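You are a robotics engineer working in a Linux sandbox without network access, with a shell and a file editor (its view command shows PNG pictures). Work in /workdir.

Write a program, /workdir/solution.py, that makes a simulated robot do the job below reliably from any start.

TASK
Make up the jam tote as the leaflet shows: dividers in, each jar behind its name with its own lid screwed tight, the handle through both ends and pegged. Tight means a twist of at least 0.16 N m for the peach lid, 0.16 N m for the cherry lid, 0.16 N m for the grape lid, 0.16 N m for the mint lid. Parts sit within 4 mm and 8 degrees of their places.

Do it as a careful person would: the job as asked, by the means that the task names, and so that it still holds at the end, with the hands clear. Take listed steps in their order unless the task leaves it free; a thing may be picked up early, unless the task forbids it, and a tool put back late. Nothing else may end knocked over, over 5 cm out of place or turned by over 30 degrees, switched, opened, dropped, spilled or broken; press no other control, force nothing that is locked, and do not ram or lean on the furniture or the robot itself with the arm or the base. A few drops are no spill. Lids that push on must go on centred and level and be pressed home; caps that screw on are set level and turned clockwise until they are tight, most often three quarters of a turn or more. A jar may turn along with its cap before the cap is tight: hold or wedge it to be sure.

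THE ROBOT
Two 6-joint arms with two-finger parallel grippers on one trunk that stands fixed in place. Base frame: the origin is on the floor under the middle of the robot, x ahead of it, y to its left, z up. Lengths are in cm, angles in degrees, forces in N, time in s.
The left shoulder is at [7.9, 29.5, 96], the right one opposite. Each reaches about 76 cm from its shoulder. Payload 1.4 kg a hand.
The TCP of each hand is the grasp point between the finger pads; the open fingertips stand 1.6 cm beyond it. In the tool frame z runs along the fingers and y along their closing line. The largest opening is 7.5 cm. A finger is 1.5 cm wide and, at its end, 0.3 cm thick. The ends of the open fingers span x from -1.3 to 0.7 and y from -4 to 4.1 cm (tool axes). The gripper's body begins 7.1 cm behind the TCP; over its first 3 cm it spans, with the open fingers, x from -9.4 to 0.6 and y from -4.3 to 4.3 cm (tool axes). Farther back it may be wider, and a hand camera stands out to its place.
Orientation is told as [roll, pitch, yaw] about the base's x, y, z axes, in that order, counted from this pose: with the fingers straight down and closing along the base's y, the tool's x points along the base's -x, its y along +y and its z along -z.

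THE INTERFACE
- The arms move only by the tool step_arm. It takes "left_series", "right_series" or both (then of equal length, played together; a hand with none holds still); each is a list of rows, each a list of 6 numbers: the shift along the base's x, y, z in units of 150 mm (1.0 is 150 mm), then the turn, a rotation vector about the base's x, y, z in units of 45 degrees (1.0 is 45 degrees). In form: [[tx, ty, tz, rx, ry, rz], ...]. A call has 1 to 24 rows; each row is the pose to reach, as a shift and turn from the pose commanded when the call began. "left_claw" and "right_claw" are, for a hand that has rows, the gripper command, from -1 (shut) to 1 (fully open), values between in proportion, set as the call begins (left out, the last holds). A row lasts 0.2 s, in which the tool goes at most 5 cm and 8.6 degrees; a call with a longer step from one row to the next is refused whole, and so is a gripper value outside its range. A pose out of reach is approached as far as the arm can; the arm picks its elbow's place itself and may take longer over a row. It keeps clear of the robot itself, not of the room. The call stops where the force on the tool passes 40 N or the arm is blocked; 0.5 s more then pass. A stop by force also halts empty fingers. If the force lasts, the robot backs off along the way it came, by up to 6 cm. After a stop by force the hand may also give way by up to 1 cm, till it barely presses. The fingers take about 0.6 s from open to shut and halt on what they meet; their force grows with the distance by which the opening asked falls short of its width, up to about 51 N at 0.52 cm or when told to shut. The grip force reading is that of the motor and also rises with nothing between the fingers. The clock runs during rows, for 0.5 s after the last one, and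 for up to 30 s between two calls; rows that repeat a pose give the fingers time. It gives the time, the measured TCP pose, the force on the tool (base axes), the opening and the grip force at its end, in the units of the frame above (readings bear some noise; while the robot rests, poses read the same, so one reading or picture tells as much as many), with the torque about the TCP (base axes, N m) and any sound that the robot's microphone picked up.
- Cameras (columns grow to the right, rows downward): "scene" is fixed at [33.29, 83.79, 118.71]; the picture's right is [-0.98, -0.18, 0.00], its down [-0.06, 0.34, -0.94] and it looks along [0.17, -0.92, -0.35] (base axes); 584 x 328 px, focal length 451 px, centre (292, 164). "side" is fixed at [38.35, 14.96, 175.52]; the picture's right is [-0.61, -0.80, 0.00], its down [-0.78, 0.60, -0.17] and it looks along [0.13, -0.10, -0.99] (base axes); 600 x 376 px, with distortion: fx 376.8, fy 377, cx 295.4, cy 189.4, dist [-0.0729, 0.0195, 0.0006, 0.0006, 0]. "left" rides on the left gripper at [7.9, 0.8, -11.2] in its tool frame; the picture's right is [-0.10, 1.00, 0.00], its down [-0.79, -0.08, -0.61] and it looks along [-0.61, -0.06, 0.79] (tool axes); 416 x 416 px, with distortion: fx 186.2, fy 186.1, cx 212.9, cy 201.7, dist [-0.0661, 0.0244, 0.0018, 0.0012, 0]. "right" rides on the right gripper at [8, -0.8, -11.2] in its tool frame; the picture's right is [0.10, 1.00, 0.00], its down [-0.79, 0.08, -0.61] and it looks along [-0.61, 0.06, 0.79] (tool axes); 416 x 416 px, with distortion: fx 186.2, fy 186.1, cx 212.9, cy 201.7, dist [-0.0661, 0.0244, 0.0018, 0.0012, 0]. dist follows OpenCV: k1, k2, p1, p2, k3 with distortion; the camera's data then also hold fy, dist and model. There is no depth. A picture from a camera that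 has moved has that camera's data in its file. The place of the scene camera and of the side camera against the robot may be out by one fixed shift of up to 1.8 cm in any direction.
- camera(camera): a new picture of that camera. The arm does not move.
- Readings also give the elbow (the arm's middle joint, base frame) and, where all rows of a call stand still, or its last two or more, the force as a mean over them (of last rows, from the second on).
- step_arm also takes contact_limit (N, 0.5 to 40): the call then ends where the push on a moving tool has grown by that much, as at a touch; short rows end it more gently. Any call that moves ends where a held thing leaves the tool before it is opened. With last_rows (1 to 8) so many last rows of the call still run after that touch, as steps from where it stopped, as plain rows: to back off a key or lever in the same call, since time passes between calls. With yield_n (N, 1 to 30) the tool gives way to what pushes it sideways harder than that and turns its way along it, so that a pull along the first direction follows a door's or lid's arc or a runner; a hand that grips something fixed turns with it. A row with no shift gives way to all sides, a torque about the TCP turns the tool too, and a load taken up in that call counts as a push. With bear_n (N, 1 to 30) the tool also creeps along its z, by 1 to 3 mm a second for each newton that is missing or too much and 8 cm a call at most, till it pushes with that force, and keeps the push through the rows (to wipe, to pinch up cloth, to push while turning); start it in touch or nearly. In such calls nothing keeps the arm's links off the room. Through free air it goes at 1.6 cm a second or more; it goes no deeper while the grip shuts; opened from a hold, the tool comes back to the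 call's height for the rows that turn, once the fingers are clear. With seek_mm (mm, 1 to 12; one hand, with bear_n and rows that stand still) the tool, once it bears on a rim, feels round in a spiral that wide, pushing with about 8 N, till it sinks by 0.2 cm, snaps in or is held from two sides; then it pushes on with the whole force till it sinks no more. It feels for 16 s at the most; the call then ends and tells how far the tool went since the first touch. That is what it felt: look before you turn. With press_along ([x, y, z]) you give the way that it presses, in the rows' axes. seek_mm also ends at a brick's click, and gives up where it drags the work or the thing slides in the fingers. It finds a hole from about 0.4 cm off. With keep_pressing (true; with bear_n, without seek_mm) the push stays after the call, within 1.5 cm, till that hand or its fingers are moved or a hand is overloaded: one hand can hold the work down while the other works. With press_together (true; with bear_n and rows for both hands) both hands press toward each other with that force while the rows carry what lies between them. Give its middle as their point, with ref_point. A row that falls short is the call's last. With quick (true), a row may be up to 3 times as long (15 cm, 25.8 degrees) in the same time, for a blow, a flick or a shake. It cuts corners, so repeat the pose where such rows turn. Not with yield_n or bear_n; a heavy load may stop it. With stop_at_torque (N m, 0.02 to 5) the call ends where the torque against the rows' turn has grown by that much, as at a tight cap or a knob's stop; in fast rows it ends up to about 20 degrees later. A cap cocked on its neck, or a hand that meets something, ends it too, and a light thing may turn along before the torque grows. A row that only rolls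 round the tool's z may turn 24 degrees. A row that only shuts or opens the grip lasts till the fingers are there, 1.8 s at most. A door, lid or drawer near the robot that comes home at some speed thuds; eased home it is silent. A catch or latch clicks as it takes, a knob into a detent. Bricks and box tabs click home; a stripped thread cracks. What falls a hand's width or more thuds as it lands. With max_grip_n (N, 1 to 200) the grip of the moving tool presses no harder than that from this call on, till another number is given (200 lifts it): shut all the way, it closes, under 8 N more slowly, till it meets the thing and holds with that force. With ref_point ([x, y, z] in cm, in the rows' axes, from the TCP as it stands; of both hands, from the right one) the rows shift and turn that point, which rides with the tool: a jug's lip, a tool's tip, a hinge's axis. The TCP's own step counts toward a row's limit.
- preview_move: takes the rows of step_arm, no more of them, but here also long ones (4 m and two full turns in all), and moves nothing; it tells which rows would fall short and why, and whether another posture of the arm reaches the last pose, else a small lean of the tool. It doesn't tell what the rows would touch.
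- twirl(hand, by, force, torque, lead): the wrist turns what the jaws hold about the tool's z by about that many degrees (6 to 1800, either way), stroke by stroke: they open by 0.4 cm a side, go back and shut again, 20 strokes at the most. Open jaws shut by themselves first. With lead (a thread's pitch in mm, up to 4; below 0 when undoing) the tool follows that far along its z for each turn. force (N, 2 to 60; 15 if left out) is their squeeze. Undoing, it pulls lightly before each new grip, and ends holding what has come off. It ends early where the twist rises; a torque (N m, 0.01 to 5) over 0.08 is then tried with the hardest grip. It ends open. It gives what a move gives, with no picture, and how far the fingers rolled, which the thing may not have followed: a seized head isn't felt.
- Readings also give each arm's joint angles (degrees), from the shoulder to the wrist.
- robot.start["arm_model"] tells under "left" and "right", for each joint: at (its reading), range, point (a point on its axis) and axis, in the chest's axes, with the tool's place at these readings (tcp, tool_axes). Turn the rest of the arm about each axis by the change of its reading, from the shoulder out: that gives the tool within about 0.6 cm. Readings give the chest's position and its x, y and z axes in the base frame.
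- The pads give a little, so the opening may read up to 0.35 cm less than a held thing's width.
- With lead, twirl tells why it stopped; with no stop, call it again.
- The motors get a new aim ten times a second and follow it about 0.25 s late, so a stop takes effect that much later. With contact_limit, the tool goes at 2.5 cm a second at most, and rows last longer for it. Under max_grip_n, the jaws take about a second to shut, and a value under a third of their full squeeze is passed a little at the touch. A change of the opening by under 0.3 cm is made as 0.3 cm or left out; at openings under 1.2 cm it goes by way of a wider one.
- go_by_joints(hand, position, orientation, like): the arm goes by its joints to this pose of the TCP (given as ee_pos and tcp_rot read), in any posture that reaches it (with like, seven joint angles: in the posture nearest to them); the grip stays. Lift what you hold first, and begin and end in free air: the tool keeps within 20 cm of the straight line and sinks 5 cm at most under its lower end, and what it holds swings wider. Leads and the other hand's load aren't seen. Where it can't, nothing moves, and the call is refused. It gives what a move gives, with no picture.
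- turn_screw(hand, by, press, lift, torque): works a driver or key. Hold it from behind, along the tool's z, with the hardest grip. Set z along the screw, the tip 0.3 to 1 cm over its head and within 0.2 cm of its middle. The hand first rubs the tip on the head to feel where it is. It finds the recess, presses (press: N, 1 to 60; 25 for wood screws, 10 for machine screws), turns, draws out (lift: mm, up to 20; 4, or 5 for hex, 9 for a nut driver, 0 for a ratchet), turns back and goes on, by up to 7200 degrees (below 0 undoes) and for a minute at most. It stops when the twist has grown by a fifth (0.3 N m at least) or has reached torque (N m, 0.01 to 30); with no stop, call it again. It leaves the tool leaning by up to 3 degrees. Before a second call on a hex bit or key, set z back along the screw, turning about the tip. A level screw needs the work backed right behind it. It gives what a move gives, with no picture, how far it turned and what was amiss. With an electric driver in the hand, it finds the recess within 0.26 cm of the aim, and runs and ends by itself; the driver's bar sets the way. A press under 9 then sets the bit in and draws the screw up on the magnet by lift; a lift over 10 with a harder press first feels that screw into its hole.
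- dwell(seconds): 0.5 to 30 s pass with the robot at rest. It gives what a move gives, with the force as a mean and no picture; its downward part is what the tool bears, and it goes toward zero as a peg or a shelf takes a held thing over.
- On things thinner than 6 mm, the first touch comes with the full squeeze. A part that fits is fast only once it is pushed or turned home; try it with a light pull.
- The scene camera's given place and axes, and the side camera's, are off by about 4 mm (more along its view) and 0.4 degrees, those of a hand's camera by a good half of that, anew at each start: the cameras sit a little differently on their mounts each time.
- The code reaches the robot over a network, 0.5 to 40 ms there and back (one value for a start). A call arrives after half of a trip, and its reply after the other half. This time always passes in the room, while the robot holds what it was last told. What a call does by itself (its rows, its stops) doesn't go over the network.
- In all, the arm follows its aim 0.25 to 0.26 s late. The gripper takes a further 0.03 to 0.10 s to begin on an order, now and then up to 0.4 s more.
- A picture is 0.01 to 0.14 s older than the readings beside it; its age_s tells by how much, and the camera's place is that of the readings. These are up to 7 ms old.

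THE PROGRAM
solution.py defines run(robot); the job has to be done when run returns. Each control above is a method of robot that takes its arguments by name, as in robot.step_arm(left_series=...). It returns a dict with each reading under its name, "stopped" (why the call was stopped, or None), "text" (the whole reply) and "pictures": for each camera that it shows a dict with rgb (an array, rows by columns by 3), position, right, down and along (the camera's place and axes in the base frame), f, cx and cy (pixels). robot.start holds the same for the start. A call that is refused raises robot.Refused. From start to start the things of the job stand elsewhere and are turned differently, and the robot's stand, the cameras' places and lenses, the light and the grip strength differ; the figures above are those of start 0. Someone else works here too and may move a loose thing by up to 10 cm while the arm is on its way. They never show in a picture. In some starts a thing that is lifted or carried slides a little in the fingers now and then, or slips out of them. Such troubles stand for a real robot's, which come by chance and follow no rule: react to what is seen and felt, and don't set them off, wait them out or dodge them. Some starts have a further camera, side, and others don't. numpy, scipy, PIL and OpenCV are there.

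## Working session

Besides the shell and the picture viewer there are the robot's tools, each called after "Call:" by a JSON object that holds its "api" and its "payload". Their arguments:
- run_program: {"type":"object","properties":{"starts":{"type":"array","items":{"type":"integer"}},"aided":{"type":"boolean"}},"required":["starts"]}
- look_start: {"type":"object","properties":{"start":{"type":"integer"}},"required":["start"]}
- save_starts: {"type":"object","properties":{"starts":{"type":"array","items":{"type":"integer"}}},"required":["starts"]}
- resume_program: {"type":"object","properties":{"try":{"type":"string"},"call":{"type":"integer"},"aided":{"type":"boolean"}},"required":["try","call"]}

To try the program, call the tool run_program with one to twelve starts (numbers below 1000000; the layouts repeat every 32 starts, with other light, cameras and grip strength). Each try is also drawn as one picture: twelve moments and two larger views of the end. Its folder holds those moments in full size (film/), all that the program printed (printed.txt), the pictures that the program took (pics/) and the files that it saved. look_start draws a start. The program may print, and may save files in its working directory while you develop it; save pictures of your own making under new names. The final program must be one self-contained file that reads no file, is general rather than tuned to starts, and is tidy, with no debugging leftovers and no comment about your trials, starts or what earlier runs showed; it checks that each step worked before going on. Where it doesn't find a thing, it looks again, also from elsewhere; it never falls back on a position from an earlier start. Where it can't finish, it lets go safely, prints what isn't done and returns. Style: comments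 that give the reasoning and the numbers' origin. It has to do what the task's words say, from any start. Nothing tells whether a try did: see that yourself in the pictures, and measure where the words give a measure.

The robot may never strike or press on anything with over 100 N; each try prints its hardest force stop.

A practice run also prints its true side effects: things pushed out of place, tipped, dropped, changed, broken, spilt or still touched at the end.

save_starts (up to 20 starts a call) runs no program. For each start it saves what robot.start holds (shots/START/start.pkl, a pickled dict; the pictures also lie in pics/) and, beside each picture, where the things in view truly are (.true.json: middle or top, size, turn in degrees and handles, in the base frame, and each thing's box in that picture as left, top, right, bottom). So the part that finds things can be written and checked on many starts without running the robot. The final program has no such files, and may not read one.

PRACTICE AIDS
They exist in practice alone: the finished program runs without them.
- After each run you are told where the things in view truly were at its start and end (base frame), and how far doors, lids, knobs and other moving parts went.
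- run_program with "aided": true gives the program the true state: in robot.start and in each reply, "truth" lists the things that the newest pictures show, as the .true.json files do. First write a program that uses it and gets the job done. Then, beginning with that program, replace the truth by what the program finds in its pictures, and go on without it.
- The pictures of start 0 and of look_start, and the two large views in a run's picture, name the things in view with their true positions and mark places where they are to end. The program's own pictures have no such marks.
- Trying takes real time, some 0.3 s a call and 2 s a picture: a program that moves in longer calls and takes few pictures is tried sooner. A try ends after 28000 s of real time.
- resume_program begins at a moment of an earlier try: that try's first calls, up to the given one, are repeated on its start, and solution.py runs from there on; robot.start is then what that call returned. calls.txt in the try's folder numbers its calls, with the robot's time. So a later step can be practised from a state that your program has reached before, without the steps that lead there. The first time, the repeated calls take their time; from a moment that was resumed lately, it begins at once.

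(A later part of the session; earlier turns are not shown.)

```bash
cd /workdir && cat src/90_job.py
```

```text
# ---------------------------------------------------------------- the job

ORDER = ("peach", "mint", "grape", "cherry")  # the end cells first, while their neighbours leave room
ATTEMPTS = 6


def next_loose(world, things, near):
    """Of several like things, the one that is in a hand, or else the loose one nearest to a point."""
    return min((t for t in things if not isinstance(t.parent, Thing)),
               key=lambda t: np.inf if t.local is None else (t.parent is None) * (norm(t.T[:3, 3] - near) + 100 * t.astray))


def measure(world, thing, goal, arm):
    """Looks how far a thing is from its goal in its parent's frame."""
    world.look(arm, arm.other, focus=[world.tote, thing])
    if not seen(thing):
        inspect(world, arm, outline(thing.shape, thing.T), [thing])
    return twist(goal, thing.local)[:3]


def verify(world, thing, goal, arm):
    """Makes sure that a thing sits at its goal. If not, it counts as loose again."""
    miss = measure(world, thing, goal, arm)
    dev('verify', thing.name, miss, angle(thing.local[:3, 2], EZ), thing.support)
    if not seen(thing, 0.3):
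        thing.lose()
        raise Trouble(f"the {thing.name} does not show in its place")
    if np.hypot(*miss[:2]) > 0.5 or abs(miss[2]) > 0.3 or angle(thing.local[:3, 2], EZ) > 7:
        thing.put(thing.T, None, [0.2] * 3, [2] * 3)
        raise Trouble(f"the {thing.name} does not sit in its place")


def insert_divider(world, y):
    tote, goal, yaws = world.tote, pose((0, y, FLOOR_Z)), (0, 180)
    divider = next_loose(world, world.dividers, apply(tote.T, goal[:3, 3]))
    arm = place(world, divider, grips_at((0, 0, 2.5), yaws, TILTS), DIVIDER_T, tote, goal, yaws,
                WALL_Z - FLOOR_Z, (0.08, 0.08, 0.25), (3, 1.5, 1))
    withdraw(world, arm)
    verify(world, divider, goal, arm)
    divider.put(tote.T @ goal, tote, (0.05, 0.06, 0.02), (1, 0.3, 0.7))


def insert_jar(world, flavour):
    """Takes a jar by its neck, which is 3.9 cm across, and sets it into its cell."""
    tote, jar, goal = world.tote, world.jars[flavour], cell(flavour)
    arm = place(world, jar, grips_at((0, 0, 5.13), ROUND, TILTS), 3.9, tote, goal, ROUND,
                WALL_Z - FLOOR_Z, (0.13, 0.13, 0.25), (2.5, 2.5, 10))
    withdraw(world, arm)
    verify(world, jar, goal, arm)
    jar.put(tote.T @ pose(np.r_[jar.local[:2, 3], FLOOR_Z]), tote, (0.15, 0.15, 0.02), [0.3] * 3)


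def fallen(thing):
    """Whether a loose thing lies on its side, or did when it was taken; the handle, on the bare board."""
    if thing.local is None or isinstance(thing.parent, Thing):
        return False
    T = thing.rest if thing.parent else thing.T
    return T[2, 3] < BAR_HALF[2] + 0.4 if thing.shape is BAR else abs(T[2, 2]) < 0.7


def stand_up(world, thing):
    """Pinches a fallen jar by its body, or a flat divider by its ends, and stands it on the board."""
    tilts, spots = np.arange(-135, 136, 5.0), free_spots(world, thing, np.eye(3), x=(-14, 2))
    if thing.shape is not DIVIDER:
        return set_up(world, thing, grips_at((0, 0, 3.3), ROUND, tilts), 2 * JAR_R, spots)
    # Either long edge may be its top.
    grips, flip = grips_at((0, 0, 2.3), (90, -90), tilts), about(DIVIDER.middle, turn(EX, 180))
    set_up(world, thing, np.hstack([grips, flip @ grips]), 2 * DIVIDER_HALF, np.vstack([spots, spots @ flip]))
    if thing.T[2, 2] < 0:
        thing.put(thing.T @ flip)


def to_do(world):
    """The steps that are still open, in the leaflet's order: (what, function, its arguments)."""
    tote, bar = world.tote, world.bar
    empty = lambda things, host, side: not any(t.parent is host and t.local[1, 3] * side > 0 for t in things)
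    name = lambda side: "left" if side > 0 else "right"
    steps = [(f"stand the {t.name} up", stand_up, [t]) for t in [*world.dividers, *world.jars.values()] if fallen(t)]
    steps += [(f"put the {name(y)} divider in", insert_divider, [y]) for y in SLOT_Y if empty(world.dividers, tote, y)]
    steps += [(f"put the {f} jar behind its name", insert_jar, [f]) for f in ORDER if world.jars[f].parent is not tote]
    for f in ORDER:
        steps += [(f"set the {f} lid on", set_lid, [f])] * (world.lids[f].parent is not world.jars[f])
        steps += [(f"screw the {f} lid tight", screw_lid, [f])] * (not world.lids[f].tight)
    steps += [("lift the handle off the board", perch_bar, [])] * int(fallen(bar))
    steps += [("put the handle through both ends", thread_bar, [])] * (bar.parent is not tote)
    return steps + [(f"peg the handle's {name(k)} end", insert_peg, [k]) for k in (1, -1) if empty(world.pegs, bar, k)]


def recover(world):
    """After a trouble: finds out what the hands still hold, frees them otherwise, and looks at the tote."""
    for arm in world.arms:
        if arm.held:
            arm.grip(0, rows=5)
            if arm.gap < 0.6 * arm.pinch:
                arm.held.lose()
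                arm.held = None
        if not arm.held:
            if arm.shut:
                arm.grip(min(arm.gap + 1.0, WIDEST))
            withdraw(world, arm)
    arm, tote = min(world.arms, key=lambda a: (a.held is not None, norm(a.T[:3, 3]))), world.tote
    tote.disturb(1.5)
    tote.astray = not (inspect(world, arm, outline(TOTE, tote.T), [tote], 22) and seen(tote))


def work(world):
    """Does the open steps one by one, each up to ATTEMPTS times."""
    tries, troubled = collections.Counter(), False
    while steps := to_do(world):
        what, step, arguments = steps[0]
        if tries[what] >= ATTEMPTS:
            return
        try:
            if troubled:
                troubled = False
                recover(world)
            require(world, world.tote)
            search_for(world, [t for t in world.things if t.parent is None and (t.local is None or t.astray) and not t.missed])
            if to_do(world)[:1] != steps[:1]:
                continue
            step(world, *arguments)
            tries[what] += 1
            save_state(what.replace(' ', '-').replace("'", ''))
        except Trouble as trouble:
            print(f"Trouble ({what}): {trouble}")
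            tries[what] += 1
            troubled = True


def finish(world):
    """Puts down what is still in a hand, and takes both hands away from the work."""
    for arm in world.arms:
        try:
            if arm.held and not (arm.held is world.bar and (at_post(world, 1)[1] or at_post(world, -1)[1])):
                put_down(world, arm)
            elif arm.shut:
                arm.grip(min(arm.gap + 1.2, WIDEST))
                arm.held = None
            park(world, arm)
        except Trouble as trouble:
            print(f"Trouble (clearing the {arm.side} hand): {trouble}")


def run(robot):
    world = World(robot)
    try:
        survey(world)
    except Trouble as trouble:
        print(f"Trouble (looking round): {trouble}")
    else:
        work(world)
        finish(world)
    left = [what for what, _, _ in to_do(world)]
    print("Not done: " + "; ".join(left) if left else "The tote is made up.")
```

```bash
cd /workdir && cat src/85_handling.py
```

```text
# ---------------------------------------------------------------- gripping and setting in

GRIP_POINT = np.array([0.05, 0, 0.9])  # on the pads, near enough to the tips for low things
ROUND, TILTS = np.arange(-180, 180, 5.0), np.arange(15, 65, 5)
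SHOULDER = np.arange(6) == 1
# For a small correction joints back off and come again. The three pitch joints do so together, as
# for a pull along the arm, which makes the errors of their aims cancel.
BACK_OFF = np.array([0.6, -1.1, 2.2, -1.1, 1.3, 1.5])
JOINT_SETS = np.array(list(itertools.product((False, True), repeat=4)))[:, [0, 1, 1, 1, 2, 3]]


def grips_at(point, yaws, tilts):
    """Tool poses in a thing's frame that pinch it at a point: one row per tilt, one column per yaw."""
    R = aimed(np.asarray(yaws, float)[None], np.asarray(tilts, float)[:, None])
    return poses(np.asarray(point) - R @ GRIP_POINT, R)


def rate(world, arm, T, gap, skip, rise=3.0, strict=True):
    """The merit of tool poses: room for the fingers, open by a gap and 1 cm less, and for the hand,
    there and `rise` higher, and for the joints. Poses that will not do get -inf."""
    stack = T.reshape(-1, 4, 4)
    q, leeway = arm.solve(stack)
    above, leeway_above = arm.solve(pose((0, 0, rise)) @ stack)
    leeway = np.minimum(leeway, leeway_above)
    merit = (0.5 * np.log(np.clip(leeway, 1, 25) / 25) + 0.4 - 0.001 * np.abs(q[:, 4:]).sum(1)
             - 0.01 * np.maximum(np.abs(q[:, 4]) - 60, 0) + np.log(np.clip(q[:, 2], 20, 65) / 65)
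             - 0.04 * np.maximum(45 - q[:, 2], 0))  # a stretched arm is soft and sticks
    merit[leeway < (5 if strict else 1)] = -np.inf
    fingers = hand_balls(gap)[:-len(BODY_BALLS)]
    if gap > 3.6:  # then a post may stand between them
        fingers = np.vstack([fingers, hand_balls(gap - 1)[:-len(BODY_BALLS):2]])
    for balls, least, enough, weight in ((BODY_BALLS, 0.3, 2.2, 0.8), (fingers, 0.03, 0.8, 0.7)):
        k = np.flatnonzero(merit > -np.inf)
        if len(k):
            room = np.minimum(*(clearance(world, arm, p[k], balls, skip, [], enough) for p in (q, above)))
            gain = weight * np.log(np.maximum(room + 0.15, 0.01) / (enough + 0.15)) + 1
            merit[k] += np.where(room > (least if strict else -0.15), gain, -np.inf)
    return merit.reshape(T.shape[:-2])


def reachable(grips, T, opening):
    """Tool poses for grips on a thing at T, raised by up to 5 mm where the fingertips would meet the board."""
    tools, tips = T @ grips, hand_balls(opening)
    lowest = tools[..., 2, 3] + (tools[..., 2, :3] @ tips[tips[:, 2] > 0.5, :3].T).min(-1)
    tools[..., 2, 3] += np.clip(0.2 - lowest, 0, 0.5)
    return tools


def choose_grip(world, thing, T, grips, opening, there, strict=True):
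    """The merit, arm and grip that do best both for a thing at T and where it is to go. `there` holds
    each arm's merit for the latter, one for each row of grips. The hand's camera should see the thing."""
    best, points, scene = (-np.inf, None, None), outline(thing.shape, T), world.shapes([thing])
    for arm, later in there.items():
        rows = np.flatnonzero(later > -np.inf)
        if not len(rows):
            continue
        tools = reachable(grips[rows], T, opening)
        here = rate(world, arm, tools, opening, [thing], strict=strict)
        merit, tools = (here + later[rows, None] + np.minimum(here, later[rows, None])).ravel(), tools.reshape(-1, 4, 4)
        for _, R in filter(lambda failed: failed[0] is arm, thing.shunned):
            merit -= 1.5 * np.exp(4 * ((tools[:, :3, :3] * R).sum((1, 2)) - 3))  # fades within 30 degrees
        order = np.argsort(-merit)[:(merit > max(merit.max() - 2, best[0])).sum()]
        for i in order[::len(order) // 16 + 1]:
            value = merit[i] + np.log(min(in_view(arm, tools[i], points, scene, opening) + 0.08, 0.7) / 0.7)
            if value > best[0]:
                best = value, arm, inv(T) @ tools[i]
    return best


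def settle(world, arm, goal, point, cm, degrees, tries=4, skip=()):
    """Brings a point of the tool to where the goal pose has it, within tolerances along and about
    the world's axes. Joints stick, so those that help back off and come again."""
    weights, shift = 1 / np.r_[cm, np.multiply(degrees, DEG)], pose(point)
    balls, short = own_balls(arm), np.zeros((2, 6))  # by how much each joint falls short, from either side
    for attempt in range(tries + 1):
        T = arm.T
        miss = weights * twist(T @ shift, goal @ shift)
        if norm(miss) < 1 + 0.15 * attempt or attempt == tries:
            return norm(miss) < 1.8
        J = arm.jacobian(arm.q)
        J = weights[:, None] * np.vstack([J[:3] + np.cross(J[3:].T, T[:3, :3] @ point).T, J[3:]])
        # The pitch joints stay put only if they last moved together.
        sets = JOINT_SETS[1:] if abs(arm.way[1:4] @ np.sign(BACK_OFF[1:4])) == 3 else JOINT_SETS[JOINT_SETS[:, 1]]
        parts = J * sets[:, None]
        steps = (np.linalg.pinv(parts) @ miss) * sets
        left = ((miss - steps @ J.T) ** 2).sum(1) + 0.6 * (parts @ arm.noise(arm.q) * parts).sum((1, 2))
        joints, step = sets[left.argmin()], steps[left.argmin()]
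        aim = arm.q + step
        # Each comes from the side that has room, by choice from the side that it came from before.
        ways = np.unique((2.0 * JOINT_SETS - 1) * joints, axis=0)
        backs = np.vstack([k * (ways * BACK_OFF - 0.3 * SHOULDER * joints) for k in (1, 0.5)])
        room = clearance(world, arm, np.vstack([aim, aim + backs]), balls, skip, reach=1.0)
        merit = (5 * np.minimum(room[1:] - min(room[0], 0.4), 0) + 0.3 * (np.arange(len(backs)) < len(ways))
                 - 0.02 * (np.sign(backs) * (arm.way + 2 * np.sign(step) * (np.abs(step) > 1))).sum(1))
        back = backs[merit.argmax()] * (merit.max() > -0.3)
        arm.follow([aim + back], joints=joints, hold=2)
        side = (arm.q > aim).astype(int), np.arange(6)
        arm.follow(aim + short[side] + np.outer((0.45, 0.12, 0), arm.q - aim), joints=joints, hold=2)
        short[side] = np.clip(short[side] + 0.35 * (aim - arm.q) * joints, -0.5, 0.5)


def approach(world, arm, T, gap=None):
    """Goes to the open place before a tool pose, with the other arm out of the way."""
    if gap is not None and not np.isclose(arm.gap, gap, atol=0.3):
        withdraw(world, arm)
        arm.grip(gap)
    balls = own_balls(arm)
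    before = standoff(world, arm, T, balls, others=[])
    ends = arm.solve(np.array([before, T]))[0]
    if (clearances(world, arm, ends, balls) < clearances(world, arm, ends, balls, others=[])).any():
        park(world, arm.other)
    try:
        travel(world, arm, before)
    except NoWay:
        park(world, arm.other)
        travel(world, arm, before)


def seen(thing, least=0.4):
    return thing.support[0] > least and thing.support[1] >= 12


def absent(thing):
    """Whether the last pictures had the thing's place in view and did not show it there."""
    return thing.support[0] < 0.3 and thing.support[1] >= 20


def confirm(world, arm, thing):
    """Looks whether a loose thing is still where it was. If it does not show, it is searched for, and
    the answer is False, since the hands may have gone elsewhere. A thing that has moved is a trouble."""
    before = thing.T
    thing.disturb(1.0)
    least = 0.6 if thing.shape is PEG else 0.4  # a peg's head alone gives 0.5, whichever way it points
    thing.astray = not (world.look(arm, focus=[thing]) and seen(thing, least))
    showed = not thing.astray
    require(world, thing)
    moved = twist(before, thing.T)
    if norm(moved[:3]) > 1.0 or norm(moved[3:]) > 10 * DEG:
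        raise Trouble(f"the {thing.name} was moved")
    return showed


def descend(arm, T):
    """Goes straight to a pose close to things, in steps of at most 3 cm, on which the soft arm presses
    with no more than some newtons. If the hand is held up, it steps back."""
    start = arm.T
    way = twist(start, T)
    for share in np.linspace(0, 1, int(norm(way[:3]) / 3) + 2)[1:]:
        before, aim = arm.T, twisted(start, share * way)
        for _ in range(2):  # a stretched arm may miss by as much in free air, but hardly twice
            arm.follow(arm.line(aim, 0.8), hold=2)
            if norm(twist(arm.T, aim)[:3]) < 0.9:
                break
        else:
            arm.follow(arm.line(before, 0.8), free=False)
            raise Trouble(f"the {arm.side} hand met something")


def dip(arm, point, drop):
    """Lowers a point of the tool by the shoulder alone, since joints that start again stray sideways."""
    arm.follow([arm.q + SHOULDER * dip_shift(arm, point, drop)[1]], joints=SHOULDER, free=False, hold=2)


def dip_shift(arm, point, drop):
    """How a point of the tool moves when the shoulder alone lowers it by `drop`, and by what angle."""
    J = arm.jacobian(arm.q)[:, 1]
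    way = J[:3] + np.cross(J[3:], arm.T[:3, :3] @ point)
    return way * drop / -way[2], drop / -way[2]


def pick(world, arm, thing, grip, opening, width):
    """Takes a thing with a grip given in its frame, and lifts it clear."""
    approach(world, arm, thing.T @ grip, opening)
    if not confirm(world, arm, thing):
        approach(world, arm, thing.T @ grip, opening)
        world.look(arm, focus=[thing])
    thing.shunned.append((arm, (thing.T @ grip)[:3, :3]))
    descend(arm, shifted(thing.T @ grip, (0, 0, 0.15)))
    world.look(arm, focus=[thing])
    cm = 0.15 if thing.shape is PEG or thing.shape is BAR else 0.22
    if absent(thing) or not settle(world, arm, thing.T @ grip, GRIP_POINT, (cm, cm, 0.15), [2.5] * 3, 6):
        raise Trouble(f"the fingers do not get round the {thing.name}")
    if apply(thing.T, thing.solid.points)[:, 2].max() < 0.8:  # for a flat thing the tips rest on the board
        dip(arm, GRIP_POINT, 0.6)
    arm.grip(0, rows=7)
    if abs(arm.gap - (width - 0.08)) > min(0.42, 0.5 * width):
        arm.grip(opening)
        raise Trouble(f"the fingers missed the {thing.name}")
    thing.shunned.pop()
    take_over(arm, thing, inv(grip))
    withdraw(world, arm)


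def take(world, thing, grips, width, goal_merit):
    """Gets a thing into a hand, unless it is in one already, and gives that arm. goal_merit(arm) rates
    each row of grips for where the thing is to go. If no grip suits both places, it is moved first."""
    if thing.parent in world.arms:
        return thing.parent
    require(world, thing)
    opening = min(width + 1.8, WIDEST) if thing.shape is not BAR else BAR_OPENING
    there = {arm: goal_merit(arm) for arm in world.arms}
    anywhere = {arm: np.zeros(len(grips)) for arm in world.arms}
    for later, strict in ((there, True), (anywhere, True), (there, False), (anywhere, False)):
        _, arm, grip = choose_grip(world, thing, thing.T, grips, opening, later, strict)
        if arm is not None:
            break
    else:
        raise OutOfReach(f"the {thing.name} is out of reach")
    pick(world, arm, thing, grip, opening, width)
    if later is anywhere:
        put_down(world, arm, wish=lambda T: choose_grip(world, thing, T, grips, opening, there)[0])
        raise Trouble(f"the {thing.name} had to be moved first")
    return arm


def take_over(arm, thing, planned):
    """The pads centre the thing between them; along them it stays where it was."""
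    local = inv(arm.T) @ thing.T
    point = apply(inv(planned), GRIP_POINT)
    local[1, 3] -= apply(local, point)[1]
    arm.held, arm.pinch, thing.rest, thing.handled = thing, arm.gap, thing.T, True
    arm.lags.fade("payload", 0)
    arm.lags["payload"][:] = thing.weight
    thing.put(arm.T @ local, arm, [0.15] * 3, [2.5] * 3)


def let_go(arm, gap, parent):
    thing, T = arm.held, arm.held.T
    arm.grip(gap)
    arm.held = None
    thing.put(T, parent, [0.15] * 3, [2] * 3)


def free_spots(world, thing, R, x=(-13, 10), y=pm(23), z=0.0, count=1500):
    """Random poses, turned about the vertical from axes R, in which a thing rests at a height, clear of
    all else and away from the leaflet and the cloth."""
    spots = poses(np.c_[RNG.uniform(*x, count), RNG.uniform(*y, count), np.full(count, z)],
                  turns(2, RNG.uniform(0, 360, count))) @ resting(thing, R)
    points = thing.solid.points[::len(thing.solid.points) // 50 + 1]
    points = (points @ spots[:, :3, :3].transpose(0, 2, 1) + spots[:, None, :3, 3]).reshape(-1, 3) * (1, 1, 0) + (z + 0.7) * EZ
    free = (points[:, 0] < 15.5) & (np.abs(points[:, 1]) < 26)
    for shape, T, room in [(BOARD, np.eye(4), 0.65)] + [(t.solid, t.T, 1.5) for t in world.known if t is not thing]:
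        free &= shape.distance(apply(inv(T), points), np.full(len(points), 2)) > room
    return spots[free.reshape(count, -1).all(1)]


def put_down(world, arm, spots=None, wish=lambda T: 0):
    """Sets the held thing on the best of some spots, which wish(T) helps to rate. Without spots it goes
    on the board the way up it was."""
    thing, gap = arm.held, min(arm.gap + 1.2, WIDEST)
    if spots is None:
        R = thing.rest[:3, :3]
        spots = free_spots(world, thing, align(R[:, 2], EZ) @ R if R[2, 2] > 0.7 else R)
    merit = rate(world, arm, pose(0.2 * EZ) @ spots @ inv(thing.local), gap, [], strict=False)
    order = np.argsort(-merit)[:(merit > merit.max(initial=-np.inf) - 2.5).sum()]
    if not len(order):
        raise Trouble(f"no free spot for the {thing.name}")
    spot = spots[max(order[::len(order) // 40 + 1], key=lambda i: merit[i] + max(wish(spots[i]), -50))]
    approach(world, arm, spot @ inv(thing.local))
    thing.disturb()
    world.look(arm, focus=[thing])
    descend(arm, shifted(spot, 0.4 * EZ) @ inv(thing.local))
    world.look(arm, focus=[thing])
    press_home(arm, spot)
    let_go(arm, gap, None)
    thing.put(thing.T, None, [0.3] * 3, [3] * 3)
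    withdraw(world, arm)
    thing.put(spot)
    thing.astray = not (world.look(arm, focus=[thing]) and seen(thing))


def set_up(world, thing, grips, width, spots):
    """Moves a fallen thing to one of some spots, from which it can be taken as its job needs."""
    some = spots[::len(spots) // 100 + 1, None]
    arm = take(world, thing, grips, width,
               lambda arm: rate(world, arm, some @ grips[:, 0], width + 1.2, [thing]).max(0, initial=-np.inf))
    put_down(world, arm, spots)


def watch(world, arm, places, points):
    """Puts the other arm's camera where it sees the points while this arm's tool is at the first
    of some poses, and where it is clear of all of them. If there is no such place, that arm is parked."""
    scene = world.shapes([arm.held]) + ([(arm.held.shape, places[0] @ arm.held.local)] if arm.held else [])
    try:
        view = viewpoint(world, arm.other, points, arm.solve(np.array(places))[0], given=scene)
        if norm(twist(arm.other.T, view)) > 0.1:
            travel(world, arm.other, view)
    except NoWay:
        park(world, arm.other)


def check_hold(world, arm, host, both=True):
    """Looks at the held thing and at where it goes, with both cameras or the arm's own."""
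    thing, tote, before = arm.held, world.tote, world.tote.T
    thing.disturb(0.7)
    if not world.look(*[arm, arm.other][:1 + both], focus=[*dict.fromkeys([tote, host]), thing]):
        raise Trouble("the pictures do not fit")
    if tote.astray or tote.support[0] < 0.4 and tote.support[1] > 40 or norm(twist(before, tote.T)[:3]) > 1.5:
        raise Trouble("the tote was moved")
    if both and not seen(thing, 0.3):
        raise Trouble(f"the {thing.name} does not show in the hand")


def feel(arm, T, radius):
    """Lifts the held thing off a rim and skims it over the seat, in a spiral about tool pose T, so
    that it drops in where it fits. The two turns lie closer together than a seat's play of 2 mm."""
    u = np.r_[0, 0, np.sqrt(np.arange(17) / 16)]
    shifts = radius * np.r_[u, 0.5, 0][:, None] * turns(2, 720 * np.r_[u, 1, 1])[..., 0]
    shifts[:3, 2] = 0.6, 0.6, 0.3
    push = np.outer(np.r_[0, 0, np.linspace(0, 1.2, len(shifts) - 2)], (0, 0, -1, 0, 0, 0))
    arm.follow(arm.solve(poses(T[:3, 3] + shifts, T[:3, :3]))[0], push=push, free=False)


def set_in(world, arm, goal, host, depth, cm, degrees, hover=0.4):
    """Lowers the held thing into a seat `depth` deep, at pose `goal` in the frame of `host`."""
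    thing = arm.held
    tool = lambda up: shifted(host.T @ goal, (0, 0, up)) @ inv(thing.local)
    entered = lambda: apply(inv(host.T @ goal), thing.T[:3, 3])[2] < depth - 0.33
    for attempt in range(4):
        descend(arm, tool(depth + hover + 0.2))
        for _ in range(2):
            check_hold(world, arm, host)
            point, before = thing.local[:3, 3], arm.q
            aim = shifted(tool(depth), -dip_shift(arm, point, hover)[0] * (1, 1, 0) + hover * EZ)
            settle(world, arm, aim, point, cm, degrees, 3 + attempt)
            if np.abs(arm.q - before).max() < 3:
                break
        drop = min(twist(tool(depth), arm.T)[2] + 0.65, 1.6)
        dip(arm, point, drop)
        dev('dipped', twist(host.T @ goal, thing.T) * _TW, depth)
        for radius in (0.2, 0.3):
            if not entered():
                feel(arm, tool(depth - 0.35), radius)
                dev('felt', twist(host.T @ goal, thing.T) * _TW, depth)
        host.disturb(0.4)
        if entered():
            return
    raise Trouble(f"the {thing.name} does not go in")


def press_home(arm, T, force=3.0):
    """Lowers the held thing the rest of the way to pose T. True if it gets there."""
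    thing = arm.held
    for extra in (0, 0.2, 0.5):
        aim = shifted(T, -extra * EZ) @ inv(thing.local)
        arm.follow(arm.line(aim, 0.6), push=np.r_[0, 0, -force * (extra > 0), 0, 0, 0], free=False, hold=2)
        if twist(T, thing.T)[2] < 0.12:
            break
    return twist(T, thing.T)[2] < 0.3


def sits(world, arm, host, goal):
    """Looks whether the held thing is in its seat, so that it will not fall when it is let go."""
    check_hold(world, arm, host)
    miss = twist(host.T @ goal, arm.held.T)[:3]
    dev('sits', miss)
    return np.hypot(*miss[:2]) < 0.3 and miss[2] < 0.3


def best_turn(world, arm, goal, yaws, gap, rise):
    """The turn about its own z in which the held thing is best set down at a goal."""
    options = poses(np.zeros(3), turns(2, np.asarray(yaws, float)))
    merit = rate(world, arm, goal @ options @ inv(arm.held.local), gap, [], rise, False)
    if merit.max() == -np.inf:
        name = arm.held.name
        put_down(world, arm)
        raise Trouble(f"the {name} has to be taken another way")
    return options[merit.argmax()]


def place(world, thing, grips, width, host, goal, yaws, depth, cm, degrees, home=None):
    """Takes a thing, sets it into its seat in a host at any of some turns, lets go and looks at it.
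    `home` is a point in the tote's frame to steer to once it has entered. Gives the arm."""
    release, rise = width + 0.8, min(depth + 0.6, 3)
    arm = take(world, thing, grips, width,
               lambda arm: rate(world, arm, host.T @ goal @ grips, release, [thing], rise).max(1))
    goal = goal @ best_turn(world, arm, host.T @ goal, yaws, release, rise)
    over = shifted(host.T @ goal, (0, 0, depth + 0.6))
    tool = over @ inv(thing.local)
    approach(world, arm, tool)
    check_hold(world, arm, host, both=False)
    watch(world, arm, [tool, arm.T, shifted(tool, -depth * EZ)],
          np.vstack([outline(thing.shape, over), outline(host.shape, host.T, over[:3, 3], 4.5)]))
    for attempt in range(2):
        set_in(world, arm, goal, host, depth, cm, degrees)
        end = host.T @ goal
        if home is not None:
            end[:2, 3] = apply(world.tote.T, home)[:2]
        if press_home(arm, end) and (home is None or sits(world, arm, host, goal)):
            break
    else:
        raise Trouble(f"the {thing.name} does not go home")
    let_go(arm, release, host)
    for moved in {host, world.tote}:
        moved.disturb(0.7)
    return arm
```

```bash
cd /workdir && cat src/87_lids.py src/88_handle.py
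```

```text
# ---------------------------------------------------------------- lids
# No hand can reach the tote with its fingers upright, and the posts and neighbours leave little
# room, so a lid is turned in strokes, the slanted hand swinging round it. Fingers cannot get at a jar
# in its cell; pressing it on the tote's floor holds it, with about 0.012 N m for each newton. The
# torque reading is too rough to tell 0.16 N m, so the press sets the twist: a lid is home after 240
# degrees, and then gains 0.011 N m a degree until the jar turns along, at 0.25 to 0.3 N m.

LID_OPENING = 5.3
CATCH_TURN, CATCH_PRESS = 45, 8  # degrees and N: lightly while the thread catches
RUN_TURN, RUN_PRESS = 300, 14  # 240 of thread, and a quarter more for the jar's creeping along
TIGHT_TURN, TIGHT_PRESS = 65, 26  # 30 from home to the thread's end, and as much for the play of the strokes
MOST_STROKES = 50
COURSES = np.arange(-180, 180, 2.5)


def lid_grips(courses, tilts):
    """Grips 2 mm short of the lid's middle, which keeps the fingertips off the tote's ends."""
    grips = grips_at((0, 0, 1.05), courses, tilts)
    grips[..., :3, 3] -= 0.2 * unit(grips[..., :3, 2] * (1, 1, 0))
    return grips


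def cell(flavour):
    """A jar's place in the tote; at the ends 0.5 mm off the middle, so that its lid clears the post."""
    return pose((0, np.clip(CELL_Y[flavour], -7.9, 7.9), FLOOR_Z))


def arcs(world, arm, flavour):
    """For each tilt, the best range of courses over which a hand can turn a lid: (merit, from, to)."""
    found, skip = [], [world.lids[flavour], world.jars[flavour]]
    at = pose(apply(world.tote.T @ cell(flavour), LID_SEAT * EZ))
    for row in rate(world, arm, at @ lid_grips(COURSES, TILTS), LID_OPENING, skip, 0.4):
        best = -np.inf, 0, 0
        for a, b in np.flatnonzero(np.diff(np.r_[0, row > -np.inf, 0])).reshape(-1, 2):
            for low, high in itertools.combinations(range(a, b), 2):
                if 3 <= high - low <= 28:
                    best = max(best, (np.log(high - low) + 0.4 * row[low:high + 1].min(), COURSES[high], COURSES[low]))
        found.append(best)
    return np.array(found)


def check_lid(world, flavour):
    """Looks with both cameras whether a lid sits level and centred on its jar, and gives its height."""
    lid, jar = world.lids[flavour], world.jars[flavour]
    for _ in range(2):
        jar.disturb()
        lid.disturb()
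        if world.look(*world.arms, focus=[jar, lid]) and seen(lid, 0.3):
            break
        if world.tote.astray:
            raise Trouble("the tote was moved")
        if lid.turned > 2 * CATCH_TURN:  # it is on its thread, and the fingers feel it at each stroke
            return lid.local[2, 3]
    else:
        lid.lose()
        raise Trouble(f"the {lid.name} does not show on its jar")
    if lid.local[2, 3] > LID_REST + 0.2 or angle(lid.T[:3, 2], EZ) > 5:
        lid.put(lid.T, None, [0.1] * 3, [2] * 3)
        raise Trouble(f"the {lid.name} sits askew")
    return lid.local[2, 3]


def set_lid(world, flavour):
    """Sets a lid on its jar."""
    lid, jar = world.lids[flavour], world.jars[flavour]
    arm = place(world, lid, lid_grips(ROUND, TILTS), 2 * LID_R, jar, pose((0, 0, LID_REST)), ROUND,
                JAR_H - LID_REST, (0.08, 0.08, 0.15), (1.2, 1.2, 6))
    lid.turned = 0
    withdraw(world, arm)
    lid.put(jar.T @ pose((0, 0, check_lid(world, flavour))), jar, (0.02, 0.02, 0.05), [0.3] * 3)


class Turner:
    """A hand at work on the lid of a jar in the tote, over the arc that suits best."""

    def __init__(self, world, flavour, hard):
        self.world, self.flavour = world, flavour
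        self.lid, self.jar = world.lids[flavour], world.jars[flavour]
        options = np.array([arcs(world, arm, flavour) for arm in world.arms])
        # Turning clockwise, the left arm's friction adds to the press, and it is soon stopped as blocked.
        options[0, :, 0] -= 9 if hard else 0.2
        which, row = np.unravel_index(options[..., 0].argmax(), options.shape[:2])
        merit, self.start, self.end = options[which, row]
        if merit == -np.inf:
            raise Trouble(f"no room to turn the {self.lid.name}")
        self.arm, self.tilt, self.strokes = world.arms[which], TILTS[row], 0
        self.centre = inv(lid_grips([0], [self.tilt])[0, 0])[:3, 3]  # the lid's, in the tool frame

    def offset(self):
        """From the middle of the cell to the lid, seen from above."""
        return np.clip((self.lid.T - self.world.tote.T @ cell(self.flavour))[:3, 3], -0.4, 0.4) * (1, 1, 0)

    def tool(self, course, aim=None):
        """The tool's pose on a course, for a lid at `aim` from the middle of the cell. Left out, it
        follows the lid along the fingers only, so that shutting centres the jar across them."""
        ahead, offset = turn(EZ, course)[:, 0], self.offset()
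        aim = ahead * (ahead @ offset) if aim is None else aim
        return pose(self.lid.T[:3, 3] - offset + aim) @ lid_grips([course], [self.tilt])[0, 0]

    def straddle(self):
        """Brings the open fingers round the lid, and the other hand's camera to watch."""
        world, arm = self.world, self.arm
        withdraw(world, arm.other)
        approach(world, arm, self.tool(self.start), LID_OPENING)
        if not confirm(world, arm, world.tote):
            approach(world, arm, self.tool(self.start), LID_OPENING)
        watch(world, arm, [*map(self.tool, np.linspace(self.start, self.end, 4)), arm.T], outline(self.lid.shape, self.lid.T))
        check_lid(world, self.flavour)
        descend(arm, self.tool(self.start))
        check_lid(world, self.flavour)
        dev('turner', self.flavour, arm.side, self.tilt, self.start, self.end, rel(world, self.flavour))

    def pinch(self):
        if not settle(self.world, self.arm, self.tool(self.start), GRIP_POINT, (0.25, 0.25, 0.2), (3, 3, 5), 5, [self.jar]):
            raise Trouble(f"the fingers do not get round the {self.lid.name}")
        self.arm.grip(0)
        if abs(self.arm.gap - 2 * LID_R) > 0.45:
            if self.arm.gap < 2 * LID_R:  # they hold the jar's bare neck, or nothing
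                self.lid.lose()
            raise Trouble(f"the fingers missed the {self.lid.name}")

    def go_back(self):
        """Lets go, takes the open fingers back round the lid, and looks."""
        arm, tote, height = self.arm, self.world.tote, np.interp(self.lid.turned, (0, RUN_TURN), (LID_REST, LID_SEAT))
        arm.grip(LID_OPENING)
        self.jar.put(tote.T @ cell(self.flavour), tote, (0.15, 0.15, 0.01), [0.2] * 3)
        self.lid.put(self.jar.T @ pose(height * EZ), self.jar, (0.02, 0.02, 0.05), [0.3] * 3)
        tote.disturb(0.3)
        arm.follow(arm.line(self.tool(self.start), 1.3, self.centre), hold=2)
        check_lid(self.world, self.flavour)

    def stroke(self, end, shares, presses, aim=0):
        """Turns the gripped lid clockwise toward a course, row by row by these shares of the way and
        bearing down with these forces. Gives the degrees made."""
        arm, before = self.arm, self.arm.T @ pose(self.centre)
        way = twist(before, self.tool(end, aim) @ pose(self.centre))
        q = arm.solve(np.array([twisted(before, u * way) @ pose(-self.centre) for u in shares]))[0]
        down = -np.outer(presses, EZ)
        arm.follow(q, push=np.c_[down, np.cross(arm.pose(q)[:, :3, :3] @ self.centre, down) / 100], quick=True)
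        self.strokes += 1
        if self.strokes > MOST_STROKES:
            raise Trouble(f"the {self.lid.name} does not turn")
        return -twist(before, arm.T)[5] / DEG

    def run_down(self, press, aim=0):
        """An even stroke over the whole arc."""
        n = max(6, int((self.start - self.end) / 6) - 1)
        return self.stroke(self.end, np.r_[np.arange(1, n + 1) / n, 1, 1], press * np.r_[0.4, 0.8, np.ones(n - 2), 0.5, 0], aim)

    def tighten(self):
        """A brisk stroke, since an arm that bears down hard for a second is stopped as blocked."""
        return self.stroke(max(self.end, self.start - 26), (0.02, 0.04, 0.1, 0.65, 1, 1, 1),
                           TIGHT_PRESS * np.array([0, 0.5, 1, 1, 1, 0.5, 0]))

    def centre_jar(self):
        """The strokes shove a jar into a corner of its cell. Turned with no press, it ends where the hand does."""
        aim = np.zeros(3)
        for _ in range(3):
            self.pinch()
            self.run_down(0, aim)
            self.go_back()
            dev('centred', aim[:2], self.offset()[:2], self.lid.support, rel(self.world, self.flavour))
            if norm(self.offset()) < 0.18:
                break
            aim -= 0.7 * self.offset()


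def screw_lid(world, flavour):
    """Runs a lid down its thread and tightens it, and looks from close by whether it is down."""
    lid, turner = world.lids[flavour], None
    if lid.turned < RUN_TURN:
        turner = Turner(world, flavour, hard=False)
        turner.straddle()
    while lid.turned < RUN_TURN:
        turner.pinch()
        lid.turned = min(lid.turned + turner.run_down(CATCH_PRESS if lid.turned < CATCH_TURN else RUN_PRESS), RUN_TURN)
        turner.go_back()
        dev('stroke total %.0f + 0 z %.2f' % (lid.turned, lid.local[2, 3]), turner.offset()[:2], lid.support, rel(world, flavour))
    stronger = Turner(world, flavour, hard=True)
    if turner is None or turner.arm is not stronger.arm:
        turner = stronger
        turner.straddle()
    while lid.turned < RUN_TURN + TIGHT_TURN:
        turner.pinch()
        lid.turned += turner.tighten()
        turner.go_back()
        dev('stroke total 300 + %.0f z %.2f' % (lid.turned - RUN_TURN, lid.local[2, 3]), turner.offset()[:2], lid.support, rel(world, flavour))
    turner.centre_jar()
    withdraw(world, turner.arm)
    lid.disturb(4)
    inspect(world, turner.arm, outline(lid.shape, lid.T), [world.tote, turner.jar, lid])
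    dev('down', lid.local[2, 3], turner.offset()[:2], lid.support, rel(world, flavour))
    lid.tight = lid.local[2, 3] < (LID_REST + LID_SEAT) / 2
    if not lid.tight:
        lid.turned = RUN_TURN / 2
        raise Trouble(f"the {lid.name} is not down its thread")


# ---------------------------------------------------------------- the handle and its pegs
# The handle is held by one end and pushed in from outside, through the near post and then the far
# one. Places along that way are given as how far the handle's middle is from the tote's.

POST_Y = (POST_IN + POST_OUT) / 2
NEAR_FACE, FAR_FACE = BAR_HALF[1] + POST_OUT, BAR_HALF[1] - POST_IN  # where the tip meets a post
BAR_DIAGONAL, BAR_OPENING = 2 * np.hypot(BAR_HALF[0], BAR_HALF[2]), 2.9
HALF_TURNS = poses(np.zeros(3), turns(2, [0, 180]))
PEG_IN = 0.75  # a peg is guided this far; deeper, the fingers would meet the post
PEG_LEAN = 6  # degrees outward, which takes its head 2 mm off the post and which the hole's play allows


def bar_pose(y):
    return pose((0, y, HOLE_Z))


def bar_grips():
    """Only a hand that leans far forward reaches the handle's rests, so it is pinched 1 cm from an end
    across its diagonal: exactly, or it would roll. One column for each way round that it may lie."""
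    lean = np.arctan2(BAR_HALF[2], BAR_HALF[0]) / DEG
    R = (turn(EY, -lean) @ aimed(np.array([-90.0, 90.0])[:, None], np.arange(-50, 51, 5.0))).reshape(-1, 3, 3)
    grips = np.vstack([poses((0, k * (BAR_HALF[1] - 1), 0) - R @ GRIP_POINT, R) for k in (-1, 1)])
    return HALF_TURNS @ grips[:, None]


def rate_threading(world, arm, grips, strict=True):
    """The merit of grips for the whole way in, from the side on which they hold the handle."""
    sides = np.sign(grips[..., 1, 3])
    return np.min([rate(world, arm, world.tote.T @ poses(np.multiply.outer(y * sides, EY) + HOLE_Z * EZ, np.eye(3)) @ grips,
                        BAR_OPENING, [world.bar], 2, strict) for y in np.linspace(0, NEAR_FACE + 1.5, 3)], 0)


def at_post(world, end):
    """How far the handle's axis passes from the middle of a post's hole, and whether it is in it."""
    T = inv(world.tote.T) @ world.bar.T
    distance = (end * POST_Y - T[1, 3]) / (T[1, 1] + 1e-9)
    miss = norm(T[:3, 3] + distance * T[:3, 1] - (0, end * POST_Y, HOLE_Z))
    return miss, miss < 0.5 and abs(distance) < BAR_HALF[1] - 0.1


class Threader:
    """A hand that holds the handle by one end and pushes it in from that side. The tote slides at
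    about 4 N, so no move asks for much more than the way that is known to be free."""

    def __init__(self, world):
        self.world, self.bar, self.tote, grips = world, world.bar, world.tote, bar_grips()
        self.arm = take(world, self.bar, grips, BAR_DIAGONAL, lambda arm: rate_threading(world, arm, grips).max(1))
        entered = at_post(world, 1)[1] or at_post(world, -1)[1]
        self.flip = HALF_TURNS[int(self.bar.T[:3, 1] @ self.tote.T[:3, 1] < 0) if entered else
                               rate_threading(world, self.arm, HALF_TURNS @ inv(self.bar.local), False).argmax()]
        self.side = np.sign((self.flip @ inv(self.bar.local))[1, 3])
        self.watched = None
        self.bias = np.zeros(6)  # by how much the joints have ended short of their aims
        if not entered:
            approach(world, self.arm, self.tool(NEAR_FACE + 1.5))

    @property
    def left(self):
        """The way that the handle still has to go."""
        return self.side * apply(inv(self.tote.T), self.bar.T[:3, 3])[1]

    def tool(self, left):
        return self.tote.T @ bar_pose(self.side * left) @ self.flip @ inv(self.bar.local)

    def look(self, end):
        """Looks at the handle, with the other hand's camera at the post at one end."""
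        if self.watched != end:
            ways = [NEAR_FACE + 1.5, NEAR_FACE - 4] if end == self.side else [FAR_FACE, 0, 10, 20]
            hole = apply(self.tote.T, (0, end * POST_Y, HOLE_Z))
            parts = (TOTE, self.tote.T), (BAR, self.tool(ways[0]) @ self.bar.local)
            watch(self.world, self.arm, [*map(self.tool, ways), self.arm.T], np.vstack([outline(*p, hole, 2.7) for p in parts]))
            self.watched = end
        self.tote.disturb(0.5)
        check_hold(self.world, self.arm, self.tote)

    def move(self, left):
        """Slides the handle to a place on its way. Gives by how much each joint ends short."""
        path = self.arm.line(self.tool(left), 0.6)
        self.arm.follow(path + self.bias, free=False, hold=2)
        return path[-1] - self.arm.q

    def line_up(self, face):
        """Brings the tip to 3 mm before a post from straight behind, so that it will go straight on."""
        for _ in range(3):
            self.move(face + 1.6)
            self.bias = np.clip(self.bias + 0.6 * self.move(face + 0.3), -0.7, 0.7)
            if at_post(self.world, self.side if face == NEAR_FACE else -self.side)[0] < 0.17:
                break

    def nudge(self, way):
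        """Carries on along the handle by a short way."""
        self.arm.carry_on(shifted(self.arm.T, -self.side * way * self.tote.T[:3, 1]))

    def advance(self, left):
        """Slides on in steps short enough to notice a jam, and eases off at one."""
        for aim in np.linspace(self.left, left, int((self.left - left) / 3.5) + 2)[1:]:
            self.move(aim)
            if self.left > aim + 1.0:
                self.move(self.left + 0.5)
                return False
        return True


def thread_bar(world):
    """Puts the handle through both posts. Each move is chosen from what the last pictures show."""
    bar, tote, threader = world.bar, world.tote, Threader(world)
    arm, side = threader.arm, threader.side
    lined_up, jams = False, 0
    for _ in range(36):
        threader.look(side if threader.left > NEAR_FACE - 3 else -side)
        (near, in_near), (far, in_far), left = at_post(world, side), at_post(world, -side), threader.left
        dev('bar', side, 'near %.2f far %.2f y %.2f' % (near, far, left), twist(threader.tool(left) @ bar.local, bar.T) * _TW, arm.gap, arm.force, threader.bias)
        face, miss = (FAR_FACE, far) if in_near else (NEAR_FACE, near)
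        if arm.gap < BAR_DIAGONAL - 0.3 or jams > 3:
            raise Trouble("the handle has rolled in the fingers or jams")
        if in_near and in_far:
            if abs(left) < 0.1:
                break
            if 0 < left < 0.8:
                threader.nudge(left)
            else:
                jams += not threader.advance(0)
        elif in_near and left > face + 2.5:
            jams += not threader.advance(max(left - (3.4 if left > NEAR_FACE - 3 else 6.8), face + 1.6))
        elif lined_up and miss < 0.25 and abs(left - face) < 0.9:
            threader.nudge(left - face + 0.9)
            lined_up = False
        else:
            threader.line_up(face)
            lined_up = True
    if not (at_post(world, 1)[1] and at_post(world, -1)[1]):
        raise Trouble("the handle does not go through the posts")
    let_go(arm, BAR_OPENING, tote)
    bar.put(tote.T @ pose((0, bar.local[1, 3], HOLE_Z - 0.1)), tote, (0.06, 0.2, 0.04), (0.2, 1.5, 0.3))
    withdraw(world, arm)
    verify(world, bar, bar_pose(0), arm)


def perch_bar(world):
    """On the bare board no finger gets under the handle's edge, so it is laid across the empty divider stands."""
    bar, grips = world.bar, bar_grips()
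    there = {arm: rate_threading(world, arm, grips).max(1) for arm in world.arms}
    faces = np.vstack([grips_at((0, y, 0.1), (90, -90), np.arange(-35, 50, 10.0)) for y in (-5, 0, 5)])
    spots = free_spots(world, bar, np.eye(3), (-11, -10), (4, 6), STAND_H)[:40]
    onward = np.array([choose_grip(world, bar, T, grips, BAR_OPENING, there)[0] for T in spots])
    set_up(world, bar, faces.reshape(-1, 1, 4, 4), 2 * BAR_HALF[0], spots[onward >= onward.max(initial=-np.inf) - 2.5])


def fetch_peg(world, peg):
    """A peg that has rolled up to a wall leaves no room for a finger, so it is moved out by its ends."""
    middle = PEG_H / 2 * EZ
    grips = about(middle, turn(EX, 90)) @ grips_at(middle, (0, 180), np.arange(-180, 180, 2.5)) @ pose(-0.35 * EZ)
    set_up(world, peg, grips.reshape(-1, 1, 4, 4), PEG_H, free_spots(world, peg, peg.T[:3, :3], x=(-13, -5)))


def tap(world, peg, home):
    """Pushes a peg that has wedged in its hole the rest of the way, with the shut fingertips."""
    tip, R = np.array([FINGER_FRONT, 0, 1.5]), aimed(ROUND, TILTS[:, None]).reshape(-1, 3, 3)
    tools = poses(apply(world.bar.T @ home, (0, 0, PEG_H + 0.15)) - R @ tip, R)
    arm = max(world.arms, key=lambda a: rate(world, a, tools, 0, [peg], strict=False).max())
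    T, height = tools[rate(world, arm, tools, 0, [peg], strict=False).argmax()], twist(home, peg.local)[2] + 0.5
    approach(world, arm, shifted(T, height * EZ), 0)
    world.look(arm, focus=[world.tote])
    above = shifted(T, apply(peg.T, PEG_H * EZ) + 0.6 * EZ - apply(T, tip) - dip_shift(arm, tip, 0.6)[0] * (1, 1, 0))
    descend(arm, above)
    if settle(world, arm, above, tip, (0.15, 0.15, 0.3), [5] * 3):
        dip(arm, tip, twist(T, arm.T)[2] + 0.3)
    peg.put(world.bar.T @ shifted(home, 0.1 * EZ), world.bar, (0.06, 0.06, 0.4), (2, 2, 2))
    withdraw(world, arm)


def insert_peg(world, end):
    """Sets a peg into the handle, outside the post at one end."""
    bar, home = world.bar, pose((0, end * PEG_Y, PEG_Z))
    peg = next_loose(world, world.pegs, apply(bar.T, home[:3, 3]))
    grips = grips_at((0, 0, 2.9), np.arange(-180, 180, 10.0), np.arange(-165, 166, 10.0))
    guided = shifted(home, (SHAFT_H - PEG_IN) * EZ) @ pose(R=turn(EX, -end * PEG_LEAN))
    try:
        arm = place(world, peg, grips, 2 * HEAD_R, bar, guided, ROUND, PEG_IN,
                    (0.07, 0.07, 0.25), (3, 3, 20), home=(0, end * (PEG_Y + 0.05), 0))
    except OutOfReach:
        return fetch_peg(world, peg)
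    peg.put(bar.T @ shifted(home, 0.2 * EZ), bar, (0.06, 0.06, 0.4), (2, 2, 2))
    withdraw(world, arm)
    for _ in range(3):
        if measure(world, peg, home, arm)[2] < 0.2 or not seen(peg):
            break
        tap(world, peg, home)
    verify(world, peg, home, arm)
```

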